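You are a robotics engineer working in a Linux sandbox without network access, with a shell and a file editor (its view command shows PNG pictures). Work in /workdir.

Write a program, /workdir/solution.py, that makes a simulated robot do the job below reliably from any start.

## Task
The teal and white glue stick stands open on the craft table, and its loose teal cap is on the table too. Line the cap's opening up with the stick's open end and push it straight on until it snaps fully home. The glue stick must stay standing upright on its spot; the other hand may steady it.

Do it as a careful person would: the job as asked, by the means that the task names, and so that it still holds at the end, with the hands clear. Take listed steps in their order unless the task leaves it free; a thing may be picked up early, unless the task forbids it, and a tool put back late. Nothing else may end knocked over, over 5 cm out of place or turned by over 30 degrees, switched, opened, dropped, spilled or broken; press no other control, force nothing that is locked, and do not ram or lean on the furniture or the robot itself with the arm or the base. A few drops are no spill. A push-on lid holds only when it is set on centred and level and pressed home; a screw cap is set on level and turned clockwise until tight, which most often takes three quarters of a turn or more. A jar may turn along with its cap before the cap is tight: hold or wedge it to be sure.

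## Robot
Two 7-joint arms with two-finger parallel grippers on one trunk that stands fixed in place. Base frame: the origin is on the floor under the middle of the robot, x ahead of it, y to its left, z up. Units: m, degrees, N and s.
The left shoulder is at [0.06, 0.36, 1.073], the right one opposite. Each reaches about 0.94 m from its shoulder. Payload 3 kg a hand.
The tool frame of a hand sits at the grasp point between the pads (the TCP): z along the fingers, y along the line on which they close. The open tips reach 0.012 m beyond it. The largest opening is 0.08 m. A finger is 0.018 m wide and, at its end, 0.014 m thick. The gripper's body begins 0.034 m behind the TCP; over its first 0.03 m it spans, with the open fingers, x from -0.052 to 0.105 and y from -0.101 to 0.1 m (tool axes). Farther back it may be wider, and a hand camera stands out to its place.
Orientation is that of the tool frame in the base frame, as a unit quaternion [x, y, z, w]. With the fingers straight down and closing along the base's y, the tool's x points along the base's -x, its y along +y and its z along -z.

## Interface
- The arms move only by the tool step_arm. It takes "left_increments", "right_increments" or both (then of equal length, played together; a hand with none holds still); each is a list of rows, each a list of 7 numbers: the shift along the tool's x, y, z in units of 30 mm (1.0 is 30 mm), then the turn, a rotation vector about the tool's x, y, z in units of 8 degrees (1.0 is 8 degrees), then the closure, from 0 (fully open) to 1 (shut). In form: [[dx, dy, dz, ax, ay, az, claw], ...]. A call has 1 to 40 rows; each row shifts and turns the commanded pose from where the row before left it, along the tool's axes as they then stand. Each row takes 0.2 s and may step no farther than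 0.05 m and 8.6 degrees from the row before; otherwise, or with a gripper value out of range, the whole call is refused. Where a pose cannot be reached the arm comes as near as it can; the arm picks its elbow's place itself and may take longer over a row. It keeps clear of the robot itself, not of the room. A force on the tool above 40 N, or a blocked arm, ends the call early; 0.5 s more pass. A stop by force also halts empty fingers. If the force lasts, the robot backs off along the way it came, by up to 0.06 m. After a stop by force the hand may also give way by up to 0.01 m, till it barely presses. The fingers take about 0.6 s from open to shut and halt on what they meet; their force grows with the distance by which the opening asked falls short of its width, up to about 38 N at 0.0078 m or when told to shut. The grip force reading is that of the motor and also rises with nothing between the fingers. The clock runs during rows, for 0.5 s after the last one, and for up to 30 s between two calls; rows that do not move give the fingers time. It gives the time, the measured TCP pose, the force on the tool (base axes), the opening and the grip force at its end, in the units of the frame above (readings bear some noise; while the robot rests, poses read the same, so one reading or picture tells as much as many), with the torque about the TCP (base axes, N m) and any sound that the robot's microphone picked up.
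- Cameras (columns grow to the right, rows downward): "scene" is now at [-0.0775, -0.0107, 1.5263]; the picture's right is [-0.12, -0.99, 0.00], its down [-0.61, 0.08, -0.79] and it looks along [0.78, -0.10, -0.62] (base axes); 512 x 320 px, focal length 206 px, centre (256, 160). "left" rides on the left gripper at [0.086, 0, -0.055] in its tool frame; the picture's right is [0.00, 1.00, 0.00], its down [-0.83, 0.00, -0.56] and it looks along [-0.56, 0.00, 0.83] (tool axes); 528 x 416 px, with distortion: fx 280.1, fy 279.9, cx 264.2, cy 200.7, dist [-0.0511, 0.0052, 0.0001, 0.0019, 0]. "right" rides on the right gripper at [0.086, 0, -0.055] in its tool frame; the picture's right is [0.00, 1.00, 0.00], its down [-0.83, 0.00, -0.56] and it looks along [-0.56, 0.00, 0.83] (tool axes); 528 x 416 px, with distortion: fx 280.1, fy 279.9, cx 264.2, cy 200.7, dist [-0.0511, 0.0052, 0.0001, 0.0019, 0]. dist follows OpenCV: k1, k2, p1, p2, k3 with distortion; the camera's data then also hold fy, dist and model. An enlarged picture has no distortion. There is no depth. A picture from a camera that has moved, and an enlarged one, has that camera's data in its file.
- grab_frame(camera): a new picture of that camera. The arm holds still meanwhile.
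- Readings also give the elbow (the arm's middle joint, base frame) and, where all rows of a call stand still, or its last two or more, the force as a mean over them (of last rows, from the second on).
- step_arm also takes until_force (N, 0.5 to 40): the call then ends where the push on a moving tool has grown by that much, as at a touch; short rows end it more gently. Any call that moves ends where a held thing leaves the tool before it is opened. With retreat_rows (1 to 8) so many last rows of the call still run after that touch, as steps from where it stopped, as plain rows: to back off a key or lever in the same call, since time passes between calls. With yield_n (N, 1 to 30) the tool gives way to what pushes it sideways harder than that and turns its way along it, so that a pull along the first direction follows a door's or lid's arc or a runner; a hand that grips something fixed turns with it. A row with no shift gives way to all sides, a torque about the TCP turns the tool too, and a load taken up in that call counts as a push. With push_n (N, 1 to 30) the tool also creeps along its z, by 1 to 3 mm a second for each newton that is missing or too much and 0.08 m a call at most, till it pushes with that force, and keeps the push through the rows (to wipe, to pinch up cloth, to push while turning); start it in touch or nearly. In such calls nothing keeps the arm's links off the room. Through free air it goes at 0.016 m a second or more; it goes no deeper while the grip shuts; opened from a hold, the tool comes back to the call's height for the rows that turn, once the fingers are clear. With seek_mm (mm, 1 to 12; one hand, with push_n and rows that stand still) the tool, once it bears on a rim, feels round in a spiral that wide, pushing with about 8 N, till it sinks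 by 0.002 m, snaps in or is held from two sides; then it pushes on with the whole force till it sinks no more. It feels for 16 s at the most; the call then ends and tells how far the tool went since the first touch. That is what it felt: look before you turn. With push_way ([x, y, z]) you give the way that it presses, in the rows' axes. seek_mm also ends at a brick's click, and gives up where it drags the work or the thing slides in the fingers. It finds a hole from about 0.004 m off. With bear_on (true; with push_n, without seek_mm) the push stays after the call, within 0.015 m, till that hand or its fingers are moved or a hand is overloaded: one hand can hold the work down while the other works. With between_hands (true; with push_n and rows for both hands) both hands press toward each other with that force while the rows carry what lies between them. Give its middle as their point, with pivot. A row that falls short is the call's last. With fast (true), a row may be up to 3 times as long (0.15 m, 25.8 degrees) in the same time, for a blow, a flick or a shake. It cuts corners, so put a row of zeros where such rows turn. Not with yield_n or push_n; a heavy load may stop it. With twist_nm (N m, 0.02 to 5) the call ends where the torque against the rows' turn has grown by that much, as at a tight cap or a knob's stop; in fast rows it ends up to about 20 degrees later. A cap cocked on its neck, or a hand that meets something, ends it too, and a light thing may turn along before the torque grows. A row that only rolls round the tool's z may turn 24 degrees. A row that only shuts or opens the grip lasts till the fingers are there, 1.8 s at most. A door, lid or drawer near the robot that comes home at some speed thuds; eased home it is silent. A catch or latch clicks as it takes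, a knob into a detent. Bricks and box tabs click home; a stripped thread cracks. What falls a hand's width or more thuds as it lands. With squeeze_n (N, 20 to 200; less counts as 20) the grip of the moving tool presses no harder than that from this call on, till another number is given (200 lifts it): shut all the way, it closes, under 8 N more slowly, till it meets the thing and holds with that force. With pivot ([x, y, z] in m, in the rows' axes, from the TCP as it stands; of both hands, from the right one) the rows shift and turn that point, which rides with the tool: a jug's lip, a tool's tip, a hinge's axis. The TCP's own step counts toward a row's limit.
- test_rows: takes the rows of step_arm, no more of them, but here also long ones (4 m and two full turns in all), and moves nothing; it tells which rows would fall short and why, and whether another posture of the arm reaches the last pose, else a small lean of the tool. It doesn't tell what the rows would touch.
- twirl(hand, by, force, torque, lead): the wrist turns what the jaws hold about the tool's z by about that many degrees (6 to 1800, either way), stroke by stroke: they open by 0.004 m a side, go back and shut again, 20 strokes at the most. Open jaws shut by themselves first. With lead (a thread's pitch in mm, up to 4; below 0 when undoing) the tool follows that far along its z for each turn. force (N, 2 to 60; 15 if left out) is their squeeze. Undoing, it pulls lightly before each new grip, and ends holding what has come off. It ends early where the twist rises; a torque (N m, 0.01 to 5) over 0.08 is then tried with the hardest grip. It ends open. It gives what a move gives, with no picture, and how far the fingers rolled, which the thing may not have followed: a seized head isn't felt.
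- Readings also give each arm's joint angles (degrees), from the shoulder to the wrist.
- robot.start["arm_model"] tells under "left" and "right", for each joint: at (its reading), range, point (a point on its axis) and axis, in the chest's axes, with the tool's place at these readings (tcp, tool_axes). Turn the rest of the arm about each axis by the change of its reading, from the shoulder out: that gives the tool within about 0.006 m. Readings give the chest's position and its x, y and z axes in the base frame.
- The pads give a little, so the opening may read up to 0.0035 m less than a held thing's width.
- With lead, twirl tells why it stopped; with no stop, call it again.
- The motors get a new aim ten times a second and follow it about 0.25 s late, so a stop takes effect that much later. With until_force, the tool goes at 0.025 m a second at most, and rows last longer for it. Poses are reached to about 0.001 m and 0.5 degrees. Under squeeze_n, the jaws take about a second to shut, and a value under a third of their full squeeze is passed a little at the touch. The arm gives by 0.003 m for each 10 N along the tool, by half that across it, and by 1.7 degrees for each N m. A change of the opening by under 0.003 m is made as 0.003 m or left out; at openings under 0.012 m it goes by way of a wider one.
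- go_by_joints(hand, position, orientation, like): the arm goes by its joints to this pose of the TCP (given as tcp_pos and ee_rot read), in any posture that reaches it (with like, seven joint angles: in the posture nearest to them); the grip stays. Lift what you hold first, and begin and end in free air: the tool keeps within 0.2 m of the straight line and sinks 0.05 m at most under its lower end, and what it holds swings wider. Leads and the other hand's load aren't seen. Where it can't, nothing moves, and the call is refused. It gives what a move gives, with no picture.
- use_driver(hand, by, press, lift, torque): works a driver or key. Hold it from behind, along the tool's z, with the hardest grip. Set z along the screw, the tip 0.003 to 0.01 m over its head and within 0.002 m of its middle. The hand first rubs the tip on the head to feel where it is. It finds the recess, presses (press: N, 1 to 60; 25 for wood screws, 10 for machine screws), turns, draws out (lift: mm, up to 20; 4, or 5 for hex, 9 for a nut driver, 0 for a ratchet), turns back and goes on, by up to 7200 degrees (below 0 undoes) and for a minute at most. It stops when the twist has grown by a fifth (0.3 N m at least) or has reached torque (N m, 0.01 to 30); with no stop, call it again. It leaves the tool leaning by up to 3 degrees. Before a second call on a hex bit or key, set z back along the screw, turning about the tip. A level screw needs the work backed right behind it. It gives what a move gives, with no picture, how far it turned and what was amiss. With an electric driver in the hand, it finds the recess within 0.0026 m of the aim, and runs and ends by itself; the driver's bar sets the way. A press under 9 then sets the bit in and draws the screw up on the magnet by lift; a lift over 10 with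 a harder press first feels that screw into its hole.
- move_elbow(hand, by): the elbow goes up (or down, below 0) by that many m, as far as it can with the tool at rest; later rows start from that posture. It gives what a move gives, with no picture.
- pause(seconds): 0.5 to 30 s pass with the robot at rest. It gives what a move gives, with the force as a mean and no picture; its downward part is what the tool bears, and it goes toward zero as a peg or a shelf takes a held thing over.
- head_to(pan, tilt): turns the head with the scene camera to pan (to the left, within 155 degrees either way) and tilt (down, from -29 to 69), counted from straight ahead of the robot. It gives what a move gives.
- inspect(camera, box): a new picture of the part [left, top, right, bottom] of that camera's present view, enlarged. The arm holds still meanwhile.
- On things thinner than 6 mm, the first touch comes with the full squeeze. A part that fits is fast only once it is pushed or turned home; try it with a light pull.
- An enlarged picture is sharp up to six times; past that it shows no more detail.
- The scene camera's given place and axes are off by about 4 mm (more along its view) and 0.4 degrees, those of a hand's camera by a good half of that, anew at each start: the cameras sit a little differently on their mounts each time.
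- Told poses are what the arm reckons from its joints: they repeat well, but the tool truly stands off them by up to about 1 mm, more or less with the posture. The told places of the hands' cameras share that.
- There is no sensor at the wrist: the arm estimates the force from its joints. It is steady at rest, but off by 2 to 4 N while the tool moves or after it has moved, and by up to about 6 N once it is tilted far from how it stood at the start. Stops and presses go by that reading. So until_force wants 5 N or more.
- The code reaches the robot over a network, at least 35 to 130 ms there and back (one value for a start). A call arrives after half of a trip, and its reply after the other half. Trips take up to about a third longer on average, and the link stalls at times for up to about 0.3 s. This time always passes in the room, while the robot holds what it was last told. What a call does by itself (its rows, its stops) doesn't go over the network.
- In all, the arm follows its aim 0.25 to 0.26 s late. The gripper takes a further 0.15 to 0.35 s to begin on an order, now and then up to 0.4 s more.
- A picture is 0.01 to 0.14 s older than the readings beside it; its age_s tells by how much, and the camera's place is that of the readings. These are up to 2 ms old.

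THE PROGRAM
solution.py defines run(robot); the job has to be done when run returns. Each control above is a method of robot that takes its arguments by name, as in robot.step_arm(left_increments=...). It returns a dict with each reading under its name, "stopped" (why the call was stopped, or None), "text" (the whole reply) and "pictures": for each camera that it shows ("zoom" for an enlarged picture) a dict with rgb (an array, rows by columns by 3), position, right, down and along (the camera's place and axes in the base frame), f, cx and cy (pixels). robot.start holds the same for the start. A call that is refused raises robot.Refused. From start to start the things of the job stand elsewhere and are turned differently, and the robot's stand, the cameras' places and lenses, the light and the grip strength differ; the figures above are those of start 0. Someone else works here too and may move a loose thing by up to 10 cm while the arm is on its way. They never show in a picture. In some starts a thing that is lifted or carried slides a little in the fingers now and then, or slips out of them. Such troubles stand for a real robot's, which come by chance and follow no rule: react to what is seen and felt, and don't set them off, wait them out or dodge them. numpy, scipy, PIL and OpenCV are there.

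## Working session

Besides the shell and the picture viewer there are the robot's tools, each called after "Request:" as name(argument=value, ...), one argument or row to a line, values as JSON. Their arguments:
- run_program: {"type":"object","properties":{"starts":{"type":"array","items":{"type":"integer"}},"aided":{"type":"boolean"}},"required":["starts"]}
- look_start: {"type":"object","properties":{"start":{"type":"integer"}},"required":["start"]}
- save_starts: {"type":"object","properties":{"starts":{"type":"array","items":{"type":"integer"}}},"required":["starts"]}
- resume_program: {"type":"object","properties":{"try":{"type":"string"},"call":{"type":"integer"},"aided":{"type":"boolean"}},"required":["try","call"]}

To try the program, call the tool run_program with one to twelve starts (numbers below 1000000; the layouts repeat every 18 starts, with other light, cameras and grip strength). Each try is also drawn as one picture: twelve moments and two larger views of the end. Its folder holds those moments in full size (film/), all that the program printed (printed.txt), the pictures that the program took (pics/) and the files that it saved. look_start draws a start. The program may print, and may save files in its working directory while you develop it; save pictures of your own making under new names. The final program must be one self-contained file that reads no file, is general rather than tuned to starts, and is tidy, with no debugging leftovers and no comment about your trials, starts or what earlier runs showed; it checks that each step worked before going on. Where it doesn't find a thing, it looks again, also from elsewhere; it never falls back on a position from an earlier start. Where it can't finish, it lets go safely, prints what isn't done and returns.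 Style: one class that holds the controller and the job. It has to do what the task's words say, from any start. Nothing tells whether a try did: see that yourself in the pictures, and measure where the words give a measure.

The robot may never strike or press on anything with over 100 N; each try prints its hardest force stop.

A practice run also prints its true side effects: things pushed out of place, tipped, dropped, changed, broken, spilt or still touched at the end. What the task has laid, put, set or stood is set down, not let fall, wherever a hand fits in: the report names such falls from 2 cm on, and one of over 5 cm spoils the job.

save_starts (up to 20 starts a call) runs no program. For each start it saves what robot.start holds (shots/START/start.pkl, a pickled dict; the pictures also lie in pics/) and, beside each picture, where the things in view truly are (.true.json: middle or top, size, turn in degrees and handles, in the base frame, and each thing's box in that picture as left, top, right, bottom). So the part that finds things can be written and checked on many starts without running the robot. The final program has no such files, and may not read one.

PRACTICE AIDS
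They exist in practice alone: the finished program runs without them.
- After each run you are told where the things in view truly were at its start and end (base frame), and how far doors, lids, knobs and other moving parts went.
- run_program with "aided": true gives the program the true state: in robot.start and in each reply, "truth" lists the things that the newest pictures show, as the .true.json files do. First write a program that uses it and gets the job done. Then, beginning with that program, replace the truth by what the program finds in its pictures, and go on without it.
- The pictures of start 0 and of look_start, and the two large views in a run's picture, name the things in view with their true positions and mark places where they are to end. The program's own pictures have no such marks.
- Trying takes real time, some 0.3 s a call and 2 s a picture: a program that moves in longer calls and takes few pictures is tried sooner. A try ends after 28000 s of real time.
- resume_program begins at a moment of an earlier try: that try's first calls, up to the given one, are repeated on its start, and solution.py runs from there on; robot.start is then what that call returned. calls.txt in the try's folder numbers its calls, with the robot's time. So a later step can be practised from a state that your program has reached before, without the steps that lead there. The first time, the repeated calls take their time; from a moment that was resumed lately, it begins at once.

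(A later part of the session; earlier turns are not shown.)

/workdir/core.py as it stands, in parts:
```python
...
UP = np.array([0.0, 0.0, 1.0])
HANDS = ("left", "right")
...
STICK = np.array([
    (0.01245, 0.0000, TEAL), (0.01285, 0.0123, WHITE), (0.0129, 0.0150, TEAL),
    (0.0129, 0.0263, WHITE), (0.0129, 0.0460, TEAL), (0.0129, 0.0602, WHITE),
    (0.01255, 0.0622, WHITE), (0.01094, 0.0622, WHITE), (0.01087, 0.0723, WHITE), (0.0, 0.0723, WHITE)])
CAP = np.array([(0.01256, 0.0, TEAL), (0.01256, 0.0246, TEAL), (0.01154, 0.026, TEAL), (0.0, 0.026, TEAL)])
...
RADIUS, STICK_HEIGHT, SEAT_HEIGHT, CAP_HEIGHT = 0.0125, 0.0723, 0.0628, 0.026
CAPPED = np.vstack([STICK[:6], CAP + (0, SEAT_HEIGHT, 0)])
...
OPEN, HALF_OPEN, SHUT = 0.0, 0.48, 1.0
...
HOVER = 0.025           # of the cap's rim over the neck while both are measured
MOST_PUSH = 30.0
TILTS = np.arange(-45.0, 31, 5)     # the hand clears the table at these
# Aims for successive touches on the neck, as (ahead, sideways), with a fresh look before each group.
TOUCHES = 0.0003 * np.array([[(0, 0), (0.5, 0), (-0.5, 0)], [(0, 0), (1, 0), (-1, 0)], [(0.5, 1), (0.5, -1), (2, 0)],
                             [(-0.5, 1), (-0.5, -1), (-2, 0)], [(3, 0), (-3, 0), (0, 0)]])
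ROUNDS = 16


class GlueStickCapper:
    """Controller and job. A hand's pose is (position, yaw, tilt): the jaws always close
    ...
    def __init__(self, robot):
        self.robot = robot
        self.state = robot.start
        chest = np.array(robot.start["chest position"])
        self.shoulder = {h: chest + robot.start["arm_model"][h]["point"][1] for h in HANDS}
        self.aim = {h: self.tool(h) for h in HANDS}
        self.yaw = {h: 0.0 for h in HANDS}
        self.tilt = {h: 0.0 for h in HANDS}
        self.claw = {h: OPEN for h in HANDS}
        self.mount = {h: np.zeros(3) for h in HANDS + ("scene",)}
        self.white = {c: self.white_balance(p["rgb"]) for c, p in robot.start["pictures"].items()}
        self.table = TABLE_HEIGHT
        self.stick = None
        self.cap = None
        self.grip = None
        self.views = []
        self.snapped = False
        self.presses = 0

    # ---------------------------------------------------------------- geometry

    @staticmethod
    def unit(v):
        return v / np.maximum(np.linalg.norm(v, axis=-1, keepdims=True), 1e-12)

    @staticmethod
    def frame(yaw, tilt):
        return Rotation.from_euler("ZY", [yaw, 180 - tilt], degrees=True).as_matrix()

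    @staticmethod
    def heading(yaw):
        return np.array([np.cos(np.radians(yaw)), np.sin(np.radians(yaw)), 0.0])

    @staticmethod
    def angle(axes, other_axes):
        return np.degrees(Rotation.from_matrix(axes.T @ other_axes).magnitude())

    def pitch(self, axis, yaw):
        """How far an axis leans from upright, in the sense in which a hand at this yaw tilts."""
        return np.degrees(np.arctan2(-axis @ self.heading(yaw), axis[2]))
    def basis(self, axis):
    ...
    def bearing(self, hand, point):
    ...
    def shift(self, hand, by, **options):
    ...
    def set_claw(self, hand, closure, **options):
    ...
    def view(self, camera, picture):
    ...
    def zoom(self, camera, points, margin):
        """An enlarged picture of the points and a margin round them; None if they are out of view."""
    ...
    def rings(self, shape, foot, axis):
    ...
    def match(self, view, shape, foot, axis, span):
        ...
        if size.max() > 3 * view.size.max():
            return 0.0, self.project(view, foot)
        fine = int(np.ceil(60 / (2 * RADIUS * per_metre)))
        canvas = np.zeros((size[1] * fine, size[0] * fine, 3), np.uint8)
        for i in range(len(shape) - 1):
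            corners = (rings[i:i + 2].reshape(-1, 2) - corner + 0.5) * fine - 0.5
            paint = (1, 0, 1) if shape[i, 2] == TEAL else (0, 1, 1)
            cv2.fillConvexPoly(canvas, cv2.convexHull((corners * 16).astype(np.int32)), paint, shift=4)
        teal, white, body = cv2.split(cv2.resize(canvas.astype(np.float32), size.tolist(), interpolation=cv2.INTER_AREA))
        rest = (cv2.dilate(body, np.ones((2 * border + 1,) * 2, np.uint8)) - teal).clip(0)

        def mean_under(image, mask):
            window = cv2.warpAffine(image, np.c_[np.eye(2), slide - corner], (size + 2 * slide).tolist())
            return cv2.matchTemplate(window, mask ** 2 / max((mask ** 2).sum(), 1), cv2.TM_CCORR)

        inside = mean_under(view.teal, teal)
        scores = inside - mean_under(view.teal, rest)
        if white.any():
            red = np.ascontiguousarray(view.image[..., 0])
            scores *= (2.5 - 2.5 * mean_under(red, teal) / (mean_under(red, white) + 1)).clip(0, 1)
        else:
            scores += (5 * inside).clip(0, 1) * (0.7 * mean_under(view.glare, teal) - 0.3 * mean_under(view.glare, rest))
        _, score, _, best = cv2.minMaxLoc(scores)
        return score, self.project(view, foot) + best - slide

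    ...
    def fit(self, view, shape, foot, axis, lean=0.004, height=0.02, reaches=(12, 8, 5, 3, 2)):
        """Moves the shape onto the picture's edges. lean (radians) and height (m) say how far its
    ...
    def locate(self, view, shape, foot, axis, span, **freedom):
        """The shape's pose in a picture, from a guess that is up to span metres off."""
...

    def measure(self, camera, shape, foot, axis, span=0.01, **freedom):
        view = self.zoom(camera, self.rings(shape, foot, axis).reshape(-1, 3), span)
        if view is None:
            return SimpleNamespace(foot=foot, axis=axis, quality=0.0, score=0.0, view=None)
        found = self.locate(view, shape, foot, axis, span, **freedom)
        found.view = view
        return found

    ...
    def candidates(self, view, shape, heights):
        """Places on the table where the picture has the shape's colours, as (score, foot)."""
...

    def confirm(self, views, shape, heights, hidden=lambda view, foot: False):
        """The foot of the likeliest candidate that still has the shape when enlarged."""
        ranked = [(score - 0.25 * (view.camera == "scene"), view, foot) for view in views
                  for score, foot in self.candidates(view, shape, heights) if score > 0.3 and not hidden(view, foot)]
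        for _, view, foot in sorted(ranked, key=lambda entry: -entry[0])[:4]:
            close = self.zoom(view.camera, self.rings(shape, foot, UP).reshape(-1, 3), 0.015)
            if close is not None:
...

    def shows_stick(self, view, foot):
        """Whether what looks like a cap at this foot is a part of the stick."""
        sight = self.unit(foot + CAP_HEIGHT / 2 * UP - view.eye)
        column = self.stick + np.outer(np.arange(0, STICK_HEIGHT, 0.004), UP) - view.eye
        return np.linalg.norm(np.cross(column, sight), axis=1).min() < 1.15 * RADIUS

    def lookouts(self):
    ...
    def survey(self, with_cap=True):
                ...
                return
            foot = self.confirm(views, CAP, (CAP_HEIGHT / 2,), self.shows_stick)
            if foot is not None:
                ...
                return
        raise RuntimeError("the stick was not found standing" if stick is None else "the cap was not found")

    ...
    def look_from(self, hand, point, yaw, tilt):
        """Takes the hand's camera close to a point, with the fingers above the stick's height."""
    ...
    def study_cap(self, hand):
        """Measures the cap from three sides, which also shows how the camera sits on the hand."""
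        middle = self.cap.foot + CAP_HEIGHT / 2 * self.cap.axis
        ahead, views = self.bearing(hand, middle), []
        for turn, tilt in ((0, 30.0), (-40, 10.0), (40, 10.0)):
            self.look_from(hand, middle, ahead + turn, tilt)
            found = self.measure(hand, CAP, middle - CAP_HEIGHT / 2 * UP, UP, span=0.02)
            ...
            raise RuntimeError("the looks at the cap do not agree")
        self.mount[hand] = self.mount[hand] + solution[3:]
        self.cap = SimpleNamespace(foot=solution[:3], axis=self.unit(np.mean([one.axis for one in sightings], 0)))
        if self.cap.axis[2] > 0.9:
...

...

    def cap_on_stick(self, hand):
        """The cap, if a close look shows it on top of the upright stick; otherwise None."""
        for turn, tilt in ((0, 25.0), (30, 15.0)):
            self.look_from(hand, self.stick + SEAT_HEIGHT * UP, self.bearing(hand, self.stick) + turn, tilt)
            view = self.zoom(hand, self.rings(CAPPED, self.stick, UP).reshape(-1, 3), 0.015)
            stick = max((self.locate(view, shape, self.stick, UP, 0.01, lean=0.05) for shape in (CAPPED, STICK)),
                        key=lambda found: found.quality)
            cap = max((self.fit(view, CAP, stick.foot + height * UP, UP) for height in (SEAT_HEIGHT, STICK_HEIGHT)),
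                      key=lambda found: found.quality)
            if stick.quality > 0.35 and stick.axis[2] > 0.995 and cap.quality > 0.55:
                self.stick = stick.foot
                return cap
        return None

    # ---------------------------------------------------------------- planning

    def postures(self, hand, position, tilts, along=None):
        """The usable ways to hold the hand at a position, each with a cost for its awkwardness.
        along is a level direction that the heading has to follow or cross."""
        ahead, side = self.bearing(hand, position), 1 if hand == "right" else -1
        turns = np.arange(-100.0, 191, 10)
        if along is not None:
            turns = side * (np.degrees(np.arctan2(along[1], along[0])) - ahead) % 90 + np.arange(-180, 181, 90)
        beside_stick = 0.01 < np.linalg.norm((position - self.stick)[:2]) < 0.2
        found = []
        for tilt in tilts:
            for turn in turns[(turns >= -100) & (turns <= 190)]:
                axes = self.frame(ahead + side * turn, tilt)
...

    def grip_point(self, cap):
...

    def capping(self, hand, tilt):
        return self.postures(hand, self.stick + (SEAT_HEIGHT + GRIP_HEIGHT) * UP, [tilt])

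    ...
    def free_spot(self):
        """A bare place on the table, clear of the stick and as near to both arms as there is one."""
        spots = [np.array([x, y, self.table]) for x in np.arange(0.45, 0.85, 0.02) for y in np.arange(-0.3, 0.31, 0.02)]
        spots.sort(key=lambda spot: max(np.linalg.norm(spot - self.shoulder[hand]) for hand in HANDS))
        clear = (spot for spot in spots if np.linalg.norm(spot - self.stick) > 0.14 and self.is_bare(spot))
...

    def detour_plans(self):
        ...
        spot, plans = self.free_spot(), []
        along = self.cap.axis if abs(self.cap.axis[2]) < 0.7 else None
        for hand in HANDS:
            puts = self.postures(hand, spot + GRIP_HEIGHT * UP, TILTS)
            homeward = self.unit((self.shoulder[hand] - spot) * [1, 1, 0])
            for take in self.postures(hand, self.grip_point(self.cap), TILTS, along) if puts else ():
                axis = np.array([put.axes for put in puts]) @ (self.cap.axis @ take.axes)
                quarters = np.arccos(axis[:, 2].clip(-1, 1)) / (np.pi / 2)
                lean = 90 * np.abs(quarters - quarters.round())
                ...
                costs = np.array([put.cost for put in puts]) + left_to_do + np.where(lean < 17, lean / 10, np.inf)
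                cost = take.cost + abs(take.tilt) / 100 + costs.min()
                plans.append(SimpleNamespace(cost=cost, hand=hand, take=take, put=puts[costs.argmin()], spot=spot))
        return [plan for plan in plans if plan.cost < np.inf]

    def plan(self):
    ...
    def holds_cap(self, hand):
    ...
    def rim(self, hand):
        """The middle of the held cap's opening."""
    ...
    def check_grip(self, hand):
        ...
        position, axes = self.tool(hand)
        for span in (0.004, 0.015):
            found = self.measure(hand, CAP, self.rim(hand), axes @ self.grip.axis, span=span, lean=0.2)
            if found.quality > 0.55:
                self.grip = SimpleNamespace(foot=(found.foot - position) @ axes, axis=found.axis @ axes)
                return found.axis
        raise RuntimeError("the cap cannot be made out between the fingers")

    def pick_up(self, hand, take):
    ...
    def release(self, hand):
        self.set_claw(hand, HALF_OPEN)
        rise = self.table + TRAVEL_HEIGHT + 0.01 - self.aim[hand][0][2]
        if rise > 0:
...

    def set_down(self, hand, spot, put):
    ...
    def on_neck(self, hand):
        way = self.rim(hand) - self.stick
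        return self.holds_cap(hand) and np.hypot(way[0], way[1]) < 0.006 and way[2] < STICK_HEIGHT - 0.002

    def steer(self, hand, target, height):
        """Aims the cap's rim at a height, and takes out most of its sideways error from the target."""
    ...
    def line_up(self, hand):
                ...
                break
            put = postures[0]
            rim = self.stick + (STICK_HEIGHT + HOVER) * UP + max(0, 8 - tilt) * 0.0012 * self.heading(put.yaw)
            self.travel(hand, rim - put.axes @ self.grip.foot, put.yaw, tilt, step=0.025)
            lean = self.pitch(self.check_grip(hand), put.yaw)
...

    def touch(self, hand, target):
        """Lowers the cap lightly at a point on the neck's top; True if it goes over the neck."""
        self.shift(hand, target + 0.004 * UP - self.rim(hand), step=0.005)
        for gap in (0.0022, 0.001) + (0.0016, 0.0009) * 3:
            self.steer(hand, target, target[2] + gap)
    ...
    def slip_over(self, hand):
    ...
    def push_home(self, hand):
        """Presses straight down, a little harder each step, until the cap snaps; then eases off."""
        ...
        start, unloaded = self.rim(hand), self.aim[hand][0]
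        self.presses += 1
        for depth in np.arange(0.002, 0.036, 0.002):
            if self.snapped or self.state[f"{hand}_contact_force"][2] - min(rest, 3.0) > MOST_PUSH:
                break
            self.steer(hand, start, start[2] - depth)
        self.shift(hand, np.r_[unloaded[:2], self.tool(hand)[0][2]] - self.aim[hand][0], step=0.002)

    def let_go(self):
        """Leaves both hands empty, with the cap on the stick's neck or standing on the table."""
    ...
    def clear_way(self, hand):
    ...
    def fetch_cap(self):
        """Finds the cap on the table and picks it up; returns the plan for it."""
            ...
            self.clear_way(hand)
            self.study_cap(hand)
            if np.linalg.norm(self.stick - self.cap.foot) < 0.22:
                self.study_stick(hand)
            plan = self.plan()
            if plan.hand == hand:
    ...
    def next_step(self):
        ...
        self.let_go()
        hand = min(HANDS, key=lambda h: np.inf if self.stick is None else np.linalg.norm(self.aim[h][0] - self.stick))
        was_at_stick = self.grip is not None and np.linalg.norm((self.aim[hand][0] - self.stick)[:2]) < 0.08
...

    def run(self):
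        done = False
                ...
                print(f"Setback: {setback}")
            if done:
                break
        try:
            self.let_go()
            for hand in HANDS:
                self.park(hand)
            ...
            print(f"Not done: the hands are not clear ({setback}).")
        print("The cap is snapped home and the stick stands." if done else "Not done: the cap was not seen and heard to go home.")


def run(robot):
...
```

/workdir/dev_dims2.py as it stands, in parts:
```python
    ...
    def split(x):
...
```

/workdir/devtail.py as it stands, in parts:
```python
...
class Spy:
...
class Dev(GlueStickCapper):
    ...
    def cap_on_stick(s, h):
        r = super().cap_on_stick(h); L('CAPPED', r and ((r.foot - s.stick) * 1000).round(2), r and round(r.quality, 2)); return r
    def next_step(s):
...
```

View /workdir/pics/a.png

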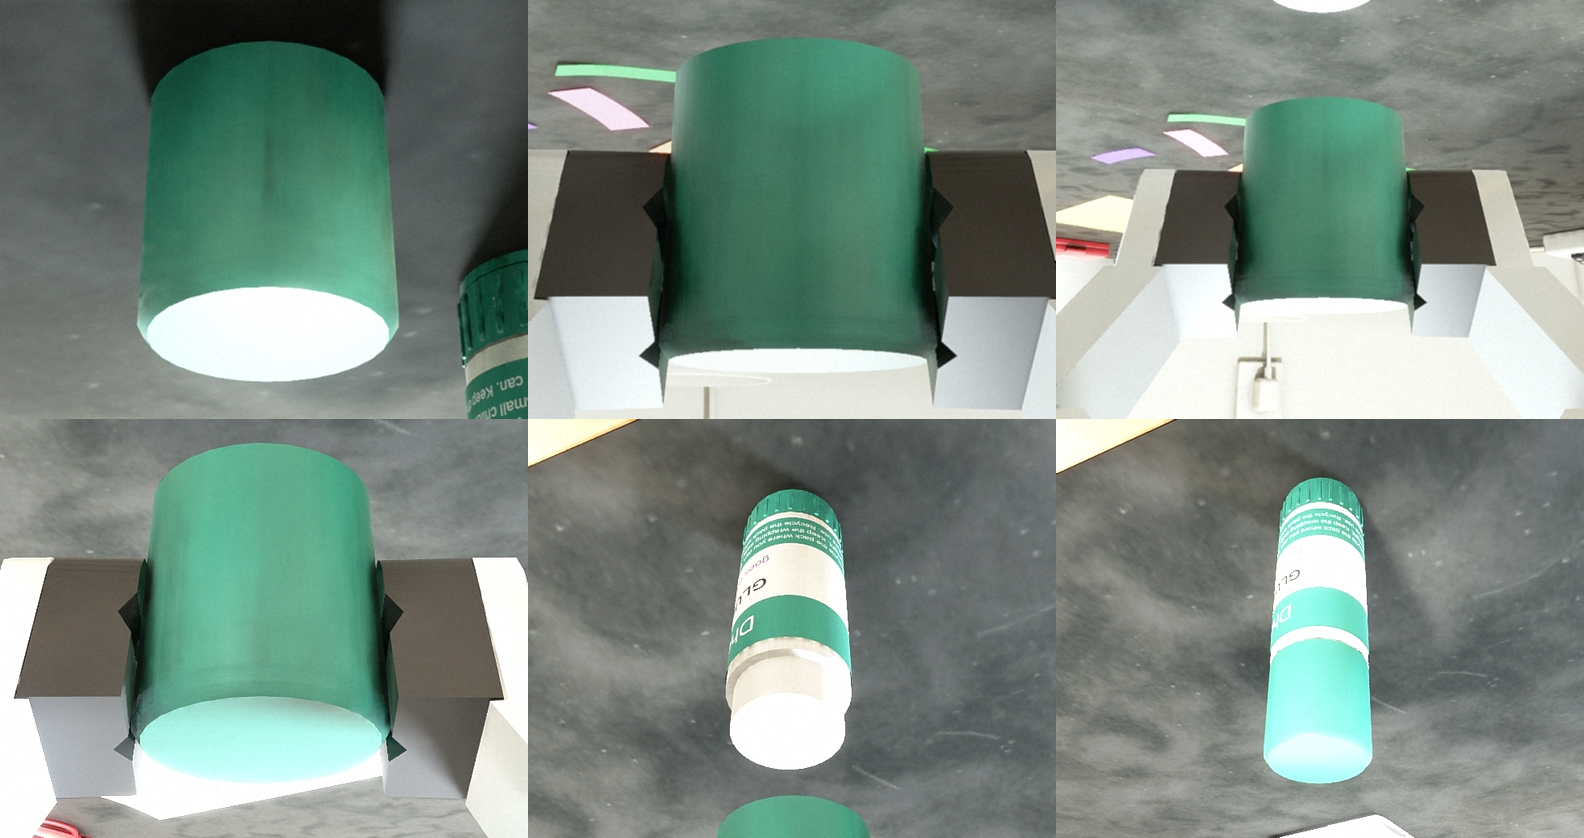

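```bash
cd /workdir && cat dev_plan.py; cat exp2.py | head -60; python3 - <<'E'
import glob,re,numpy as np
q=[]
for f in sorted(glob.glob('runs/0[01]*_start*/log.txt')):
    L=open(f).read().split('\n')
    for i,l in enumerate(L):
        if l.startswith('GRIP'):
            m=re.search(r'q (\S+) score (\S+)',L[i-1])
            if m: q.append((float(m[1]),float(m[2])))
q=np.array(q);print(len(q),np.sort(q[:,0])[:12],np.sort(q[:,1])[:8])
E
```

```text
import pickle,json,numpy as np,time
from types import SimpleNamespace
from core import *
for s in range(18):
    d=pickle.load(open(f'shots/{s}/start.pkl','rb')); th={}
    for c in ['scene','left','right']:
        for t in json.load(open(f'shots/{s}/pics/000_{c}.true.json'))['things']: th[t['name']]=t
    cap=np.array(th['glue stick cap']['centre']) if 'glue stick cap' in th else np.array([.78,-.1,.773]); st=np.array(th['teal glue stick']['centre'])
    g=GlueStickCapper(SimpleNamespace(start=d)); g.stick=st-[0,0,.036]; g.cap=SimpleNamespace(foot=cap-[0,0,.013],axis=UP)
    g.views=[g.view(c,d['pictures'][c]) for c in d['pictures']]
    t=time.time(); p=g.plan()
    print(s,'stick',st[:2],'cap',cap[:2],p.hand,'cost %.2f'%p.cost,'take %.0f/%.0f put %.0f/%.0f'%(p.take.yaw-g.bearing(p.hand,cap),p.take.tilt,0,0),p.spot,round(time.time()-t,2),'free',g.free_spot().round(2))

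def run(robot):
    g = Dev(Spy(robot)); data = []
    def truth():
        for cam in (h, 'scene'):
            r = g.robot.grab_frame(camera=cam)
            for t in r.get('truth') or []:
                if isinstance(t, dict) and t['name'] == 'glue stick cap':
                    L('TRUTH', t); return t
        L('no truth', str(r.get('truth'))[:300])
    def shoot(tag):
        g.look_from(h, g.cap.foot, g.bearing(h, g.cap.foot), 0.0)
        t = truth(); mid = np.array(t['centre'])
        for turn, tilt in ((0, 30.), (-40, 10.), (40, 10.), (0, -15.), (90, 10.)):
            g.look_from(h, mid, g.bearing(h, mid) + turn, tilt)
            v = g.zoom(h, g.rings(CAP, mid - 0.013 * UP, UP).reshape(-1, 3), 0.02)
            data.append((tag, t, v))
        g.travel(h, np.array([0.5, -0.15, 1.0]), 0.0, 0.0)
        data.append((tag + ' wide', t, g.wide(h)))
        _pickle.dump(data, open('views.pkl', 'wb'))
        return mid
    g.survey(); h = 'right'; g.take_turn(h); g.study_cap(h)
    spot = g.free_spot(); N = SimpleNamespace
    shoot('up')
    g.pick_up(h, N(yaw=g.bearing(h, g.cap.foot), tilt=30.))
    yaw = g.bearing(h, spot) + 90
    g.set_down(h, spot, yaw, -45.)
    g.cap = N(foot=spot, axis=g.heading(yaw))
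    mid = shoot('lying')
    axis = g.heading(yaw)
    g.cap = N(foot=mid - 0.013 * axis, axis=axis)
    g.look_from(h, mid, yaw - 90, 10.0)
    g.cap = g.measure(h, CAP, g.cap.foot, axis, lean=0.3)
    yaw = np.degrees(np.arctan2(g.cap.axis[1], g.cap.axis[0]))
    g.pick_up(h, N(yaw=yaw, tilt=30.))
    g.set_down(h, spot, yaw, -45.)
    g.cap = N(foot=spot, axis=-UP)
    mid = shoot('down')
    g.cap = N(foot=mid + 0.013 * UP, axis=-UP)
    g.pick_up(h, N(yaw=g.bearing(h, mid), tilt=0.))
    g.travel(h, spot + [0.03, -0.05, TRAVEL_HEIGHT], g.yaw[h], 20.)
    g.set_claw(h, OPEN); g.robot.pause(seconds=3)
    shoot('dropped')
    g.travel(h, np.array([0.7, -0.36, 1.0]), 0.0, 0.0)
    g.shift(h, np.array([0.25, 0, 0])); L(g.state['text'][:600]); L('aim', g.aim[h][0])
    g.shift(h, np.array([-0.25, 0, 0])); L('aim', g.aim[h][0])
13 [0.58 0.6  0.64 0.64 0.66 0.68 0.75 0.77 0.77 0.77 0.8  0.81] [0.77 0.78 0.78 0.79 0.79 0.81 0.82 0.83]
```

```bash
cd /workdir && cat > dev_cover.py <<'E'
import pickle,json,numpy as np,time,sys
from types import SimpleNamespace
from multiprocessing import Pool
from core import *
def job(s):
    d=pickle.load(open(f'shots/{s}/start.pkl','rb')); th={}
    for c in ['scene','left','right']:
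        for t in json.load(open(f'shots/{s}/pics/000_{c}.true.json'))['things']: th[t['name']]=t
    st=np.array(th['teal glue stick']['centre'])-[0,0,.036]
    g=GlueStickCapper(SimpleNamespace(start=d)); g.stick=st
    g.views=[g.view(c,d['pictures'][c]) for c in d['pictures']]
    g.cap=SimpleNamespace(foot=st+[.1,0,0],axis=UP); spot=g.free_spot(); g.free_spot=lambda: spot
    rng=np.random.default_rng(s); out=[]
    for dist in (0.03,0.045,0.07,0.12):
      row=[]
      for kind in ('up','lying','down'):
        ok=0;n=10
        for i in range(n):
            mid=st+dist*g.heading(rng.uniform(0,360))+0.013*UP
            ax={'up':UP,'down':-UP}.get(kind,g.heading(rng.uniform(0,360)))
            g.cap=SimpleNamespace(foot=mid-0.013*ax,axis=ax)
            try: g.plan(); ok+=1
            except RuntimeError: pass
        row.append(ok)
      out.append(row)
    return s,st[:2].round(2),spot[:2].round(2),out
with Pool(4) as p:
    for r in p.imap(job,range(18)): print(*r,flush=True)
E
nproc; time python3 dev_cover.py
```

```text
2
0 [ 0.65 -0.12] [0.67 0.02] [[10, 7, 10], [10, 10, 10], [10, 10, 10], [10, 10, 10]]
1 [ 0.73 -0.07] [0.67 0.06] [[8, 1, 10], [10, 10, 10], [10, 10, 10], [10, 10, 10]]
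2 [0.63 0.13] [ 0.67 -0.02] [[10, 5, 10], [10, 10, 10], [10, 10, 10], [10, 10, 10]]
3 [0.79 0.34] [0.65 0.  ] [[8, 4, 10], [10, 10, 10], [10, 10, 10], [10, 10, 10]]
4 [0.81 0.08] [0.67 0.  ] [[2, 3, 4], [6, 6, 6], [5, 7, 5], [6, 5, 6]]
5 [ 0.72 -0.06] [0.67 0.08] [[8, 2, 8], [10, 10, 10], [10, 9, 10], [10, 10, 10]]
6 [0.82 0.3 ] [0.67 0.  ] [[4, 3, 4], [9, 6, 9], [10, 9, 10], [10, 10, 10]]
7 [0.79 0.23] [0.65 0.  ] [[8, 3, 7], [10, 9, 10], [10, 10, 10], [10, 8, 10]]
8 [0.89 0.17] [0.65 0.  ] [[4, 3, 5], [9, 3, 6], [6, 3, 4], [3, 5, 5]]
9 [0.75 0.15] [0.65 0.  ] [[7, 4, 8], [10, 10, 10], [10, 10, 10], [10, 9, 10]]
10 [0.81 0.1 ] [0.67 0.  ] [[4, 3, 7], [7, 6, 9], [7, 6, 5], [10, 8, 7]]
11 [ 0.65 -0.05] [0.61 0.1 ] [[10, 5, 10], [10, 10, 10], [10, 10, 10], [10, 10, 10]]
12 [ 0.71 -0.08] [0.71 0.06] [[10, 4, 10], [10, 9, 10], [10, 10, 10], [10, 10, 10]]
13 [0.84 0.29] [0.67 0.  ] [[3, 0, 7], [7, 8, 9], [7, 6, 9], [8, 9, 10]]
14 [0.62 0.16] [0.67 0.  ] [[10, 3, 10], [10, 10, 10], [10, 10, 10], [10, 10, 10]]
15 [ 0.85 -0.1 ] [0.67 0.  ] [[8, 0, 5], [5, 5, 8], [5, 7, 7], [8, 3, 8]]
16 [0.71 0.27] [0.61 0.  ] [[10, 3, 10], [10, 10, 10], [10, 10, 10], [10, 10, 10]]
17 [0.83 0.26] [0.61 0.  ] [[6, 4, 4], [8, 8, 8], [10, 8, 9], [9, 8, 10]]
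real	1m53.542s
user	3m41.603s
sys	0m0.471s
```

```bash
cd /workdir && cp core.py core_v1.py && python3 - <<'E'
s=open('core.py').read()
def rep(a,b):
    global s
    assert s.count(a)==1,(s.count(a),a)
    s=s.replace(a,b)
rep("MOST_PUSH = 30.0\n","MOST_PUSH = 31.0\n")
rep("ROUNDS = 16\n","ROUNDS = 24\n")
rep("""        self.views = []
        self.snapped = False
        self.presses = 0
""","""        self.views = []
        self.doubts = []        # places where a close look did not bear out a cap
        self.approach = None    # how a hand last brought the cap to the stick
        self.snapped = False
""")
rep("""        teal, white, body = cv2.split(cv2.resize(canvas.astype(np.float32), size.tolist(), interpolation=cv2.INTER_AREA))
""","""        canvas = cv2.resize(canvas.astype(np.float32), size.tolist(), interpolation=cv2.INTER_AREA)
        teal, white, body = cv2.split(canvas)
""")
rep("""            scores += (5 * inside).clip(0, 1) * (0.7 * mean_under(view.glare, teal) - 0.3 * mean_under(view.glare, rest))
""","""            glare = 0.7 * mean_under(view.glare, teal) - 0.3 * mean_under(view.glare, rest)
            scores += (5 * inside).clip(0, 1) * glare
""")
rep("""    def confirm(self, views, shape, heights, hidden=lambda view, foot: False):""","""    def confirm(self, views, shape, heights, ruled_out=lambda view, foot: False):""")
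rep("""        ranked = [(score - 0.25 * (view.camera == "scene"), view, foot) for view in views
                  for score, foot in self.candidates(view, shape, heights) if score > 0.3 and not hidden(view, foot)]
""","""        ranked = [(score - 0.25 * (view.camera == "scene"), view, foot)
                  for view in views for score, foot in self.candidates(view, shape, heights)
                  if score > 0.3 and not ruled_out(view, foot)]
""")
rep('''    def shows_stick(self, view, foot):
        """Whether what looks like a cap at this foot is a part of the stick."""
        sight = self.unit(foot + CAP_HEIGHT / 2 * UP - view.eye)
        column = self.stick + np.outer(np.arange(0, STICK_HEIGHT, 0.004), UP) - view.eye
        return np.linalg.norm(np.cross(column, sight), axis=1).min() < 1.15 * RADIUS
''','''    def not_the_cap(self, view, foot):
        """Whether what looks like a cap at this foot is a part of the stick, or has twice failed a close look."""
        sight = self.unit(foot + CAP_HEIGHT / 2 * UP - view.eye)
        column = self.stick + np.outer(np.arange(0, STICK_HEIGHT, 0.004), UP) - view.eye
        doubted = sum(np.linalg.norm(foot - place) < 0.03 for place in self.doubts)
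        return doubted > 1 or np.linalg.norm(np.cross(column, sight), axis=1).min() < 1.15 * RADIUS
''')
rep("self.shows_stick)","self.not_the_cap)")
rep('''        raise RuntimeError("the stick was not found standing" if''','''        self.doubts.clear()
        raise RuntimeError("the stick was not found standing" if''')
rep('''        ahead, views = self.bearing(hand, middle), []
''','''        ahead, views = self.bearing(hand, middle), []
        self.doubts.append(middle)
''')
rep('''        self.mount[hand] = self.mount[hand] + solution[3:]
''','''        self.doubts.clear()
        self.mount[hand] = self.mount[hand] + solution[3:]
''')
a=s.index("    def cap_on_stick"); b=s.index("    # ---------------------------------------------------------------- planning")
s=s[:a]+'''    def cap_on_stick(self, hand):
        """The cap, if a close look shows it seated or perched on the upright stick; otherwise None."""
        for turn, tilt in ((0, 25.0), (35, 15.0), (-35, 15.0)):
            self.look_from(hand, self.stick + SEAT_HEIGHT * UP, self.bearing(hand, self.stick) + turn, tilt)
            view = self.zoom(hand, self.rings(CAPPED, self.stick, UP).reshape(-1, 3), 0.015)
            if view is None:
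                continue
            stick = self.best(self.locate(view, shape, self.stick, UP, 0.01, lean=0.05) for shape in (CAPPED, STICK))
            if stick.quality < 0.35 or stick.axis[2] < 0.995:
                continue
            self.stick = stick.foot
            cap = self.fit(view, CAP, stick.foot + SEAT_HEIGHT * UP, UP)
            if cap.quality < 0.7:
                cap = self.best([cap, self.locate_askew(view, stick.foot + STICK_HEIGHT * UP, UP, 0.01)])
            if cap.quality > 0.55 and cap.foot[2] > stick.foot[2] + SEAT_HEIGHT - 0.004:
                return cap
        return None

'''+s[b:]
rep('''    def measure(self, camera,''','''    @staticmethod
    def best(fits):
        return max(fits, key=lambda found: found.quality)

    def locate_askew(self, view, foot, axis, span):
        """The cap's pose where it may also lean well away from the guess."""
        middle, sideways = foot + CAP_HEIGHT / 2 * axis, self.basis(axis)[:, :2]
        axes = [self.unit(axis + sideways @ (a, b)) for a in (-0.3, 0, 0.3) for b in (-0.3, 0, 0.3)]
        return self.best(self.locate(view, CAP, middle - CAP_HEIGHT / 2 * way, way, span, lean=0.2) for way in axes)

    def measure(self, camera,''')
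rep('''    def postures(self, hand, position, tilts, along=None):
        """The usable ways to hold the hand at a position, each with a cost for its awkwardness.
        along is a level direction that the heading has to follow or cross."""
        ahead, side = self.bearing(hand, position), 1 if hand == "right" else -1
        turns = np.arange(-100.0, 191, 10)
        if along is not None:
            turns = side * (np.degrees(np.arctan2(along[1], along[0])) - ahead) % 90 + np.arange(-180, 181, 90)
''','''    def postures(self, hand, position, tilts):
        """The usable ways to hold the hand at a position, each with a cost for its awkwardness."""
        ahead, side = self.bearing(hand, position), 1 if hand == "right" else -1
''')
rep("for turn in turns[(turns >= -100) & (turns <= 190)]:","for turn in TURNS:")
rep("""# Aims for successive""","""TURNS = np.arange(-100.0, 191, 10)  # the wrist's range, inward from straight away from the shoulder
# Aims for successive""")
rep("""        spots = [np.array([x, y, self.table]) for x in np.arange(0.45, 0.85, 0.02) for y in np.arange(-0.3, 0.31, 0.02)]
""","""        spots = [np.array([x / 100, y / 100, self.table]) for x in range(45, 85, 2) for y in range(-30, 31, 2)]
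""")
rep("""        along = self.cap.axis if abs(self.cap.axis[2]) < 0.7 else None
""","")
rep("""            for take in self.postures(hand, self.grip_point(self.cap), TILTS, along) if puts else ():
                axis = np.array([put.axes for put in puts]) @ (self.cap.axis @ take.axes)
""","""            for take in self.postures(hand, self.grip_point(self.cap), TILTS) if puts else ():
                held = self.squared(self.cap.axis @ take.axes)
                skew = np.degrees(np.arccos(min(self.cap.axis @ take.axes @ held, 1)))
                axis = np.array([put.axes for put in puts]) @ held
""")
rep("""                cost = take.cost + abs(take.tilt) / 100 + costs.min()
""","""                cost = take.cost + abs(take.tilt) / 100 + costs.min() + ((skew / 12) ** 2 if skew < 30 else np.inf)
""")
rep('''    def capping(self, hand, tilt):''','''    def squared(self, axis):
        """The cap's axis in the tool frame once the pads lie on its sides or on its ends."""
        return self.unit(axis * ([0, 1, 0] if abs(axis[1]) > 0.7 else [1, 0, 1]))

    def capping(self, hand, tilt):''')
rep('''        for span in (0.004, 0.015):
            found = self.measure(hand, CAP, self.rim(hand), axes @ self.grip.axis, span=span, lean=0.2)
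            if found.quality > 0.55:
                self.grip = SimpleNamespace(foot=(found.foot - position) @ axes, axis=found.axis @ axes)
                return found.axis
        raise RuntimeError("the cap cannot be made out between the fingers")
''','''        foot, axis = self.rim(hand), axes @ self.grip.axis
        found = self.measure(hand, CAP, foot, axis, span=0.004, lean=0.2)
        if found.quality < 0.55 and found.view is not None:
            found = self.best([found, self.locate_askew(found.view, foot, axis, 0.008)])
        if found.quality < 0.42:
            raise RuntimeError("the cap cannot be made out between the fingers")
        self.grip = SimpleNamespace(foot=(found.foot - position) @ axes, axis=found.axis @ axes)
        return found.axis
''')
rep('''        self.grip = SimpleNamespace(foot=(found.foot - position) @ axes, axis=found.axis @ axes)
        if not self.holds_cap(hand):
            raise RuntimeError("the fingers did not''','''        self.grip = SimpleNamespace(foot=(found.foot - position) @ axes, axis=self.squared(found.axis @ axes))
        if not self.holds_cap(hand):
            raise RuntimeError("the fingers did not''')
rep('''        self.set_claw(hand, HALF_OPEN)
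        rise =''','''        for _ in range(3):
            self.set_claw(hand, HALF_OPEN)
            if self.state[f"{hand}_opening"] > 0.035:
                break
        rise =''')
rep('''        way = self.rim(hand) - self.stick
        return self.holds_cap(hand) and np.hypot(way[0], way[1]) < 0.006 and way[2] < STICK_HEIGHT - 0.002
''','''        x, y, height = self.rim(hand) - self.stick
        return self.holds_cap(hand) and np.hypot(x, y) < 0.006 and SEAT_HEIGHT - 0.005 < height < STICK_HEIGHT - 0.002
''')
rep('''            put = postures[0]
''','''            put = postures[0]
            self.approach = SimpleNamespace(hand=hand, yaw=put.yaw, tilt=tilt)
''')
rep('''        self.shift(hand, target + 0.004 * UP - self.rim(hand), step=0.005)
''','''        if self.shift(hand, target + 0.004 * UP - self.rim(hand), step=0.005, until_force=8):
            self.shift(hand, 0.015 * UP, step=0.005)
            return False
''')
rep('''        self.presses += 1
''','')
rep('''            self.steer(hand, start, start[2] - depth)
''','''            self.steer(hand, start, start[2] - depth)
            if not (self.snapped or self.on_neck(hand)):
                raise RuntimeError("the cap went down without meeting its seat")
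''')
rep('''            self.study_cap(hand)
            if np.linalg.norm(self.stick - self.cap.foot) < 0.22:
''','''            self.study_cap(hand)
            self.approach, self.snapped = None, False
            if np.linalg.norm(self.stick - self.cap.foot) < 0.25:
''')
a=s.index("        hand = min(HANDS, key=lambda h: np.inf"); b=s.index("    def run(self):")
s=s[:a]+'''        cap = None
        if self.approach is not None:
            hand = self.approach.hand
            self.clear_way(hand)
            cap = self.cap_on_stick(hand)
        if cap is None:
            plan = self.fetch_cap()
            hand = plan.hand
            if plan.spot is not None:
                self.set_down(hand, plan.spot, plan.put)
                return False
            self.slip_over(hand)
        else:
            gap = cap.foot[2] - self.stick[2] - SEAT_HEIGHT
            if self.snapped and gap < 0.0015:
                return True
            self.snapped, self.cap = False, cap
            self.pick_up(hand, self.approach)
            if gap > 0.003:
                self.slip_over(hand)
        self.push_home(hand)
        self.release(hand)
        return False

'''+s[b:]
rep('''        print("The cap is snapped home and the stick stands." if done else "Not done: the cap was not seen and heard to go home.")
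''','''        if done:
            print("The cap is snapped home and the stick stands.")
        else:
            print("Not done: the cap was not seen and heard to go home on the standing stick.")
''')
open('core.py','w').write(s)
E
awk 'length>120{print FILENAME": "FNR": "length}' core.py; python3 -m pyflakes core.py 2>/dev/null; time python3 dev_cover.py
```

```text
0 [ 0.65 -0.12] [0.67 0.02] [[10, 7, 10], [10, 10, 10], [10, 10, 10], [10, 10, 10]]
1 [ 0.73 -0.07] [0.67 0.06] [[8, 4, 10], [10, 10, 10], [10, 10, 10], [10, 10, 10]]
2 [0.63 0.13] [ 0.67 -0.02] [[10, 8, 10], [10, 10, 10], [10, 10, 10], [10, 10, 10]]
3 [0.79 0.34] [0.65 0.  ] [[8, 4, 10], [10, 10, 10], [10, 10, 10], [10, 10, 10]]
4 [0.81 0.08] [0.67 0.  ] [[2, 6, 4], [6, 6, 6], [5, 8, 5], [6, 7, 6]]
5 [ 0.72 -0.06] [0.67 0.08] [[8, 6, 8], [10, 10, 10], [10, 10, 10], [10, 10, 10]]
6 [0.82 0.3 ] [0.67 0.  ] [[4, 4, 4], [9, 7, 9], [10, 10, 10], [10, 10, 10]]
7 [0.79 0.23] [0.65 0.  ] [[8, 3, 7], [10, 10, 10], [10, 10, 10], [10, 10, 10]]
8 [0.89 0.17] [0.65 0.  ] [[4, 4, 5], [9, 5, 6], [6, 4, 4], [3, 5, 5]]
9 [0.75 0.15] [0.65 0.  ] [[7, 8, 8], [10, 10, 10], [10, 10, 10], [10, 10, 10]]
10 [0.81 0.1 ] [0.67 0.  ] [[4, 4, 7], [7, 7, 9], [7, 8, 5], [10, 9, 7]]
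11 [ 0.65 -0.05] [0.61 0.1 ] [[10, 8, 10], [10, 10, 10], [10, 10, 10], [10, 10, 10]]
12 [ 0.71 -0.08] [0.71 0.06] [[10, 7, 10], [10, 10, 10], [10, 10, 10], [10, 10, 10]]
13 [0.84 0.29] [0.67 0.  ] [[3, 2, 7], [7, 9, 9], [7, 7, 9], [8, 9, 10]]
14 [0.62 0.16] [0.67 0.  ] [[10, 6, 10], [10, 10, 10], [10, 10, 10], [10, 10, 10]]
15 [ 0.85 -0.1 ] [0.67 0.  ] [[8, 3, 5], [5, 5, 8], [5, 8, 7], [8, 6, 8]]
16 [0.71 0.27] [0.61 0.  ] [[10, 6, 10], [10, 10, 10], [10, 10, 10], [10, 10, 10]]
17 [0.83 0.26] [0.61 0.  ] [[6, 5, 4], [8, 8, 8], [10, 8, 9], [9, 10, 10]]
real	2m19.380s
user	4m31.473s
sys	0m0.382s
```

```bash
cd /workdir && wc -l core.py && python3 -c "import core" && sed -n '/def next_step/,$p' core.py && ls runs | tail -3
```

```text
915 core.py
    def next_step(self):
        """Looks how things stand and does what comes next; True once the job is seen to be done."""
        self.let_go()
        cap = None
        if self.approach is not None:
            hand = self.approach.hand
            self.clear_way(hand)
            cap = self.cap_on_stick(hand)
        if cap is None:
            plan = self.fetch_cap()
            hand = plan.hand
            if plan.spot is not None:
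                self.set_down(hand, plan.spot, plan.put)
                return False
            self.slip_over(hand)
        else:
            gap = cap.foot[2] - self.stick[2] - SEAT_HEIGHT
            if self.snapped and gap < 0.0015:
                return True
            self.snapped, self.cap = False, cap
            self.pick_up(hand, self.approach)
            if gap > 0.003:
                self.slip_over(hand)
        self.push_home(hand)
        self.release(hand)
        return False

    def run(self):
        done = False
        for _ in range(ROUNDS):
            try:
                done = self.next_step()
            except (RuntimeError, self.robot.Refused) as setback:
                print(f"Setback: {setback}")
            if done:
                break
        try:
            self.let_go()
            for hand in HANDS:
                self.park(hand)
        except (RuntimeError, self.robot.Refused) as setback:
            print(f"Not done: the hands are not clear ({setback}).")
        if done:
            print("The cap is snapped home and the stick stands.")
        else:
            print("Not done: the cap was not seen and heard to go home on the standing stick.")


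def run(robot):
    GlueStickCapper(robot).run()
011_start789122
011_start891235
011_start912348
```

```bash
cd /workdir && python3 - <<'E'
import pickle
modes={0:'stickmoved',1:'capmoved',2:'hover0',5:'hover8',9:'touch2',11:'in',12:'ghost',14:'hover15',16:'hover4',7:'touch5'}
tab={tuple(pickle.load(open(f'shots/{s}/start.pkl','rb'))['left_tcp_pos']):m for s,m in modes.items()}
open('exp4.py','w').write('''
MODES = %r
class Sab(Dev):
    fired = False
    def once(s, prefix):
        if not s.fired and s.mode.startswith(prefix):
            s.fired = True; L('SABOTAGE', s.mode); return True
    def drop(s, h):
        s.set_claw(h, HALF_OPEN); s.claw[h] = SHUT
        raise RuntimeError('test drop')
    def line_up(s, h):
        if s.once('stickmoved'): s.stick = s.stick + [0.05, -0.06, 0]
        m = super().line_up(h)
        if s.once('hover'):
            s.shift(h, m + HOVER * UP + 0.001 * float(s.mode[5:]) * s.heading(s.yaw[h] + 30) - s.rim(h)); s.drop(h)
        if s.once('touch'):
            s.shift(h, m + 0.002 * UP + 0.001 * float(s.mode[5:]) * s.heading(s.yaw[h] + 30) - s.rim(h), step=0.005); s.drop(h)
        if s.once('ghost'):
            d = -0.07 * s.heading(s.yaw[h]); s.stick = s.stick + d; m = m + d; s.shift(h, d)
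        return m
    def pick_up(s, h, take):
        if s.once('capmoved'): s.cap.foot = s.cap.foot + [-0.03, 0.05, 0]
        return super().pick_up(h, take)
    def push_home(s, h):
        if s.once('in'): s.drop(h)
        return super().push_home(h)

def run(robot):
    g = Sab(Spy(robot)); g.mode = MODES.get(tuple(robot.start['left_tcp_pos']), ''); L('MODE', g.mode); g.run()
''' % tab)
E
sed -i "s/L('CAPPED', r and ((r.foot - s.stick) \* 1000).round(2), r and round(r.quality, 2))/L('CAPPED', r and ((r.foot - s.stick) * 1000).round(1).tolist(), r and (r.axis * 57.3).round(0)[:2].tolist(), r and round(r.quality, 2))/" devtail.py
cat core.py devtail.py exp4.py > solution.py; python3 -c "import ast;ast.parse(open('solution.py').read())"
```

```text
(no output)
```

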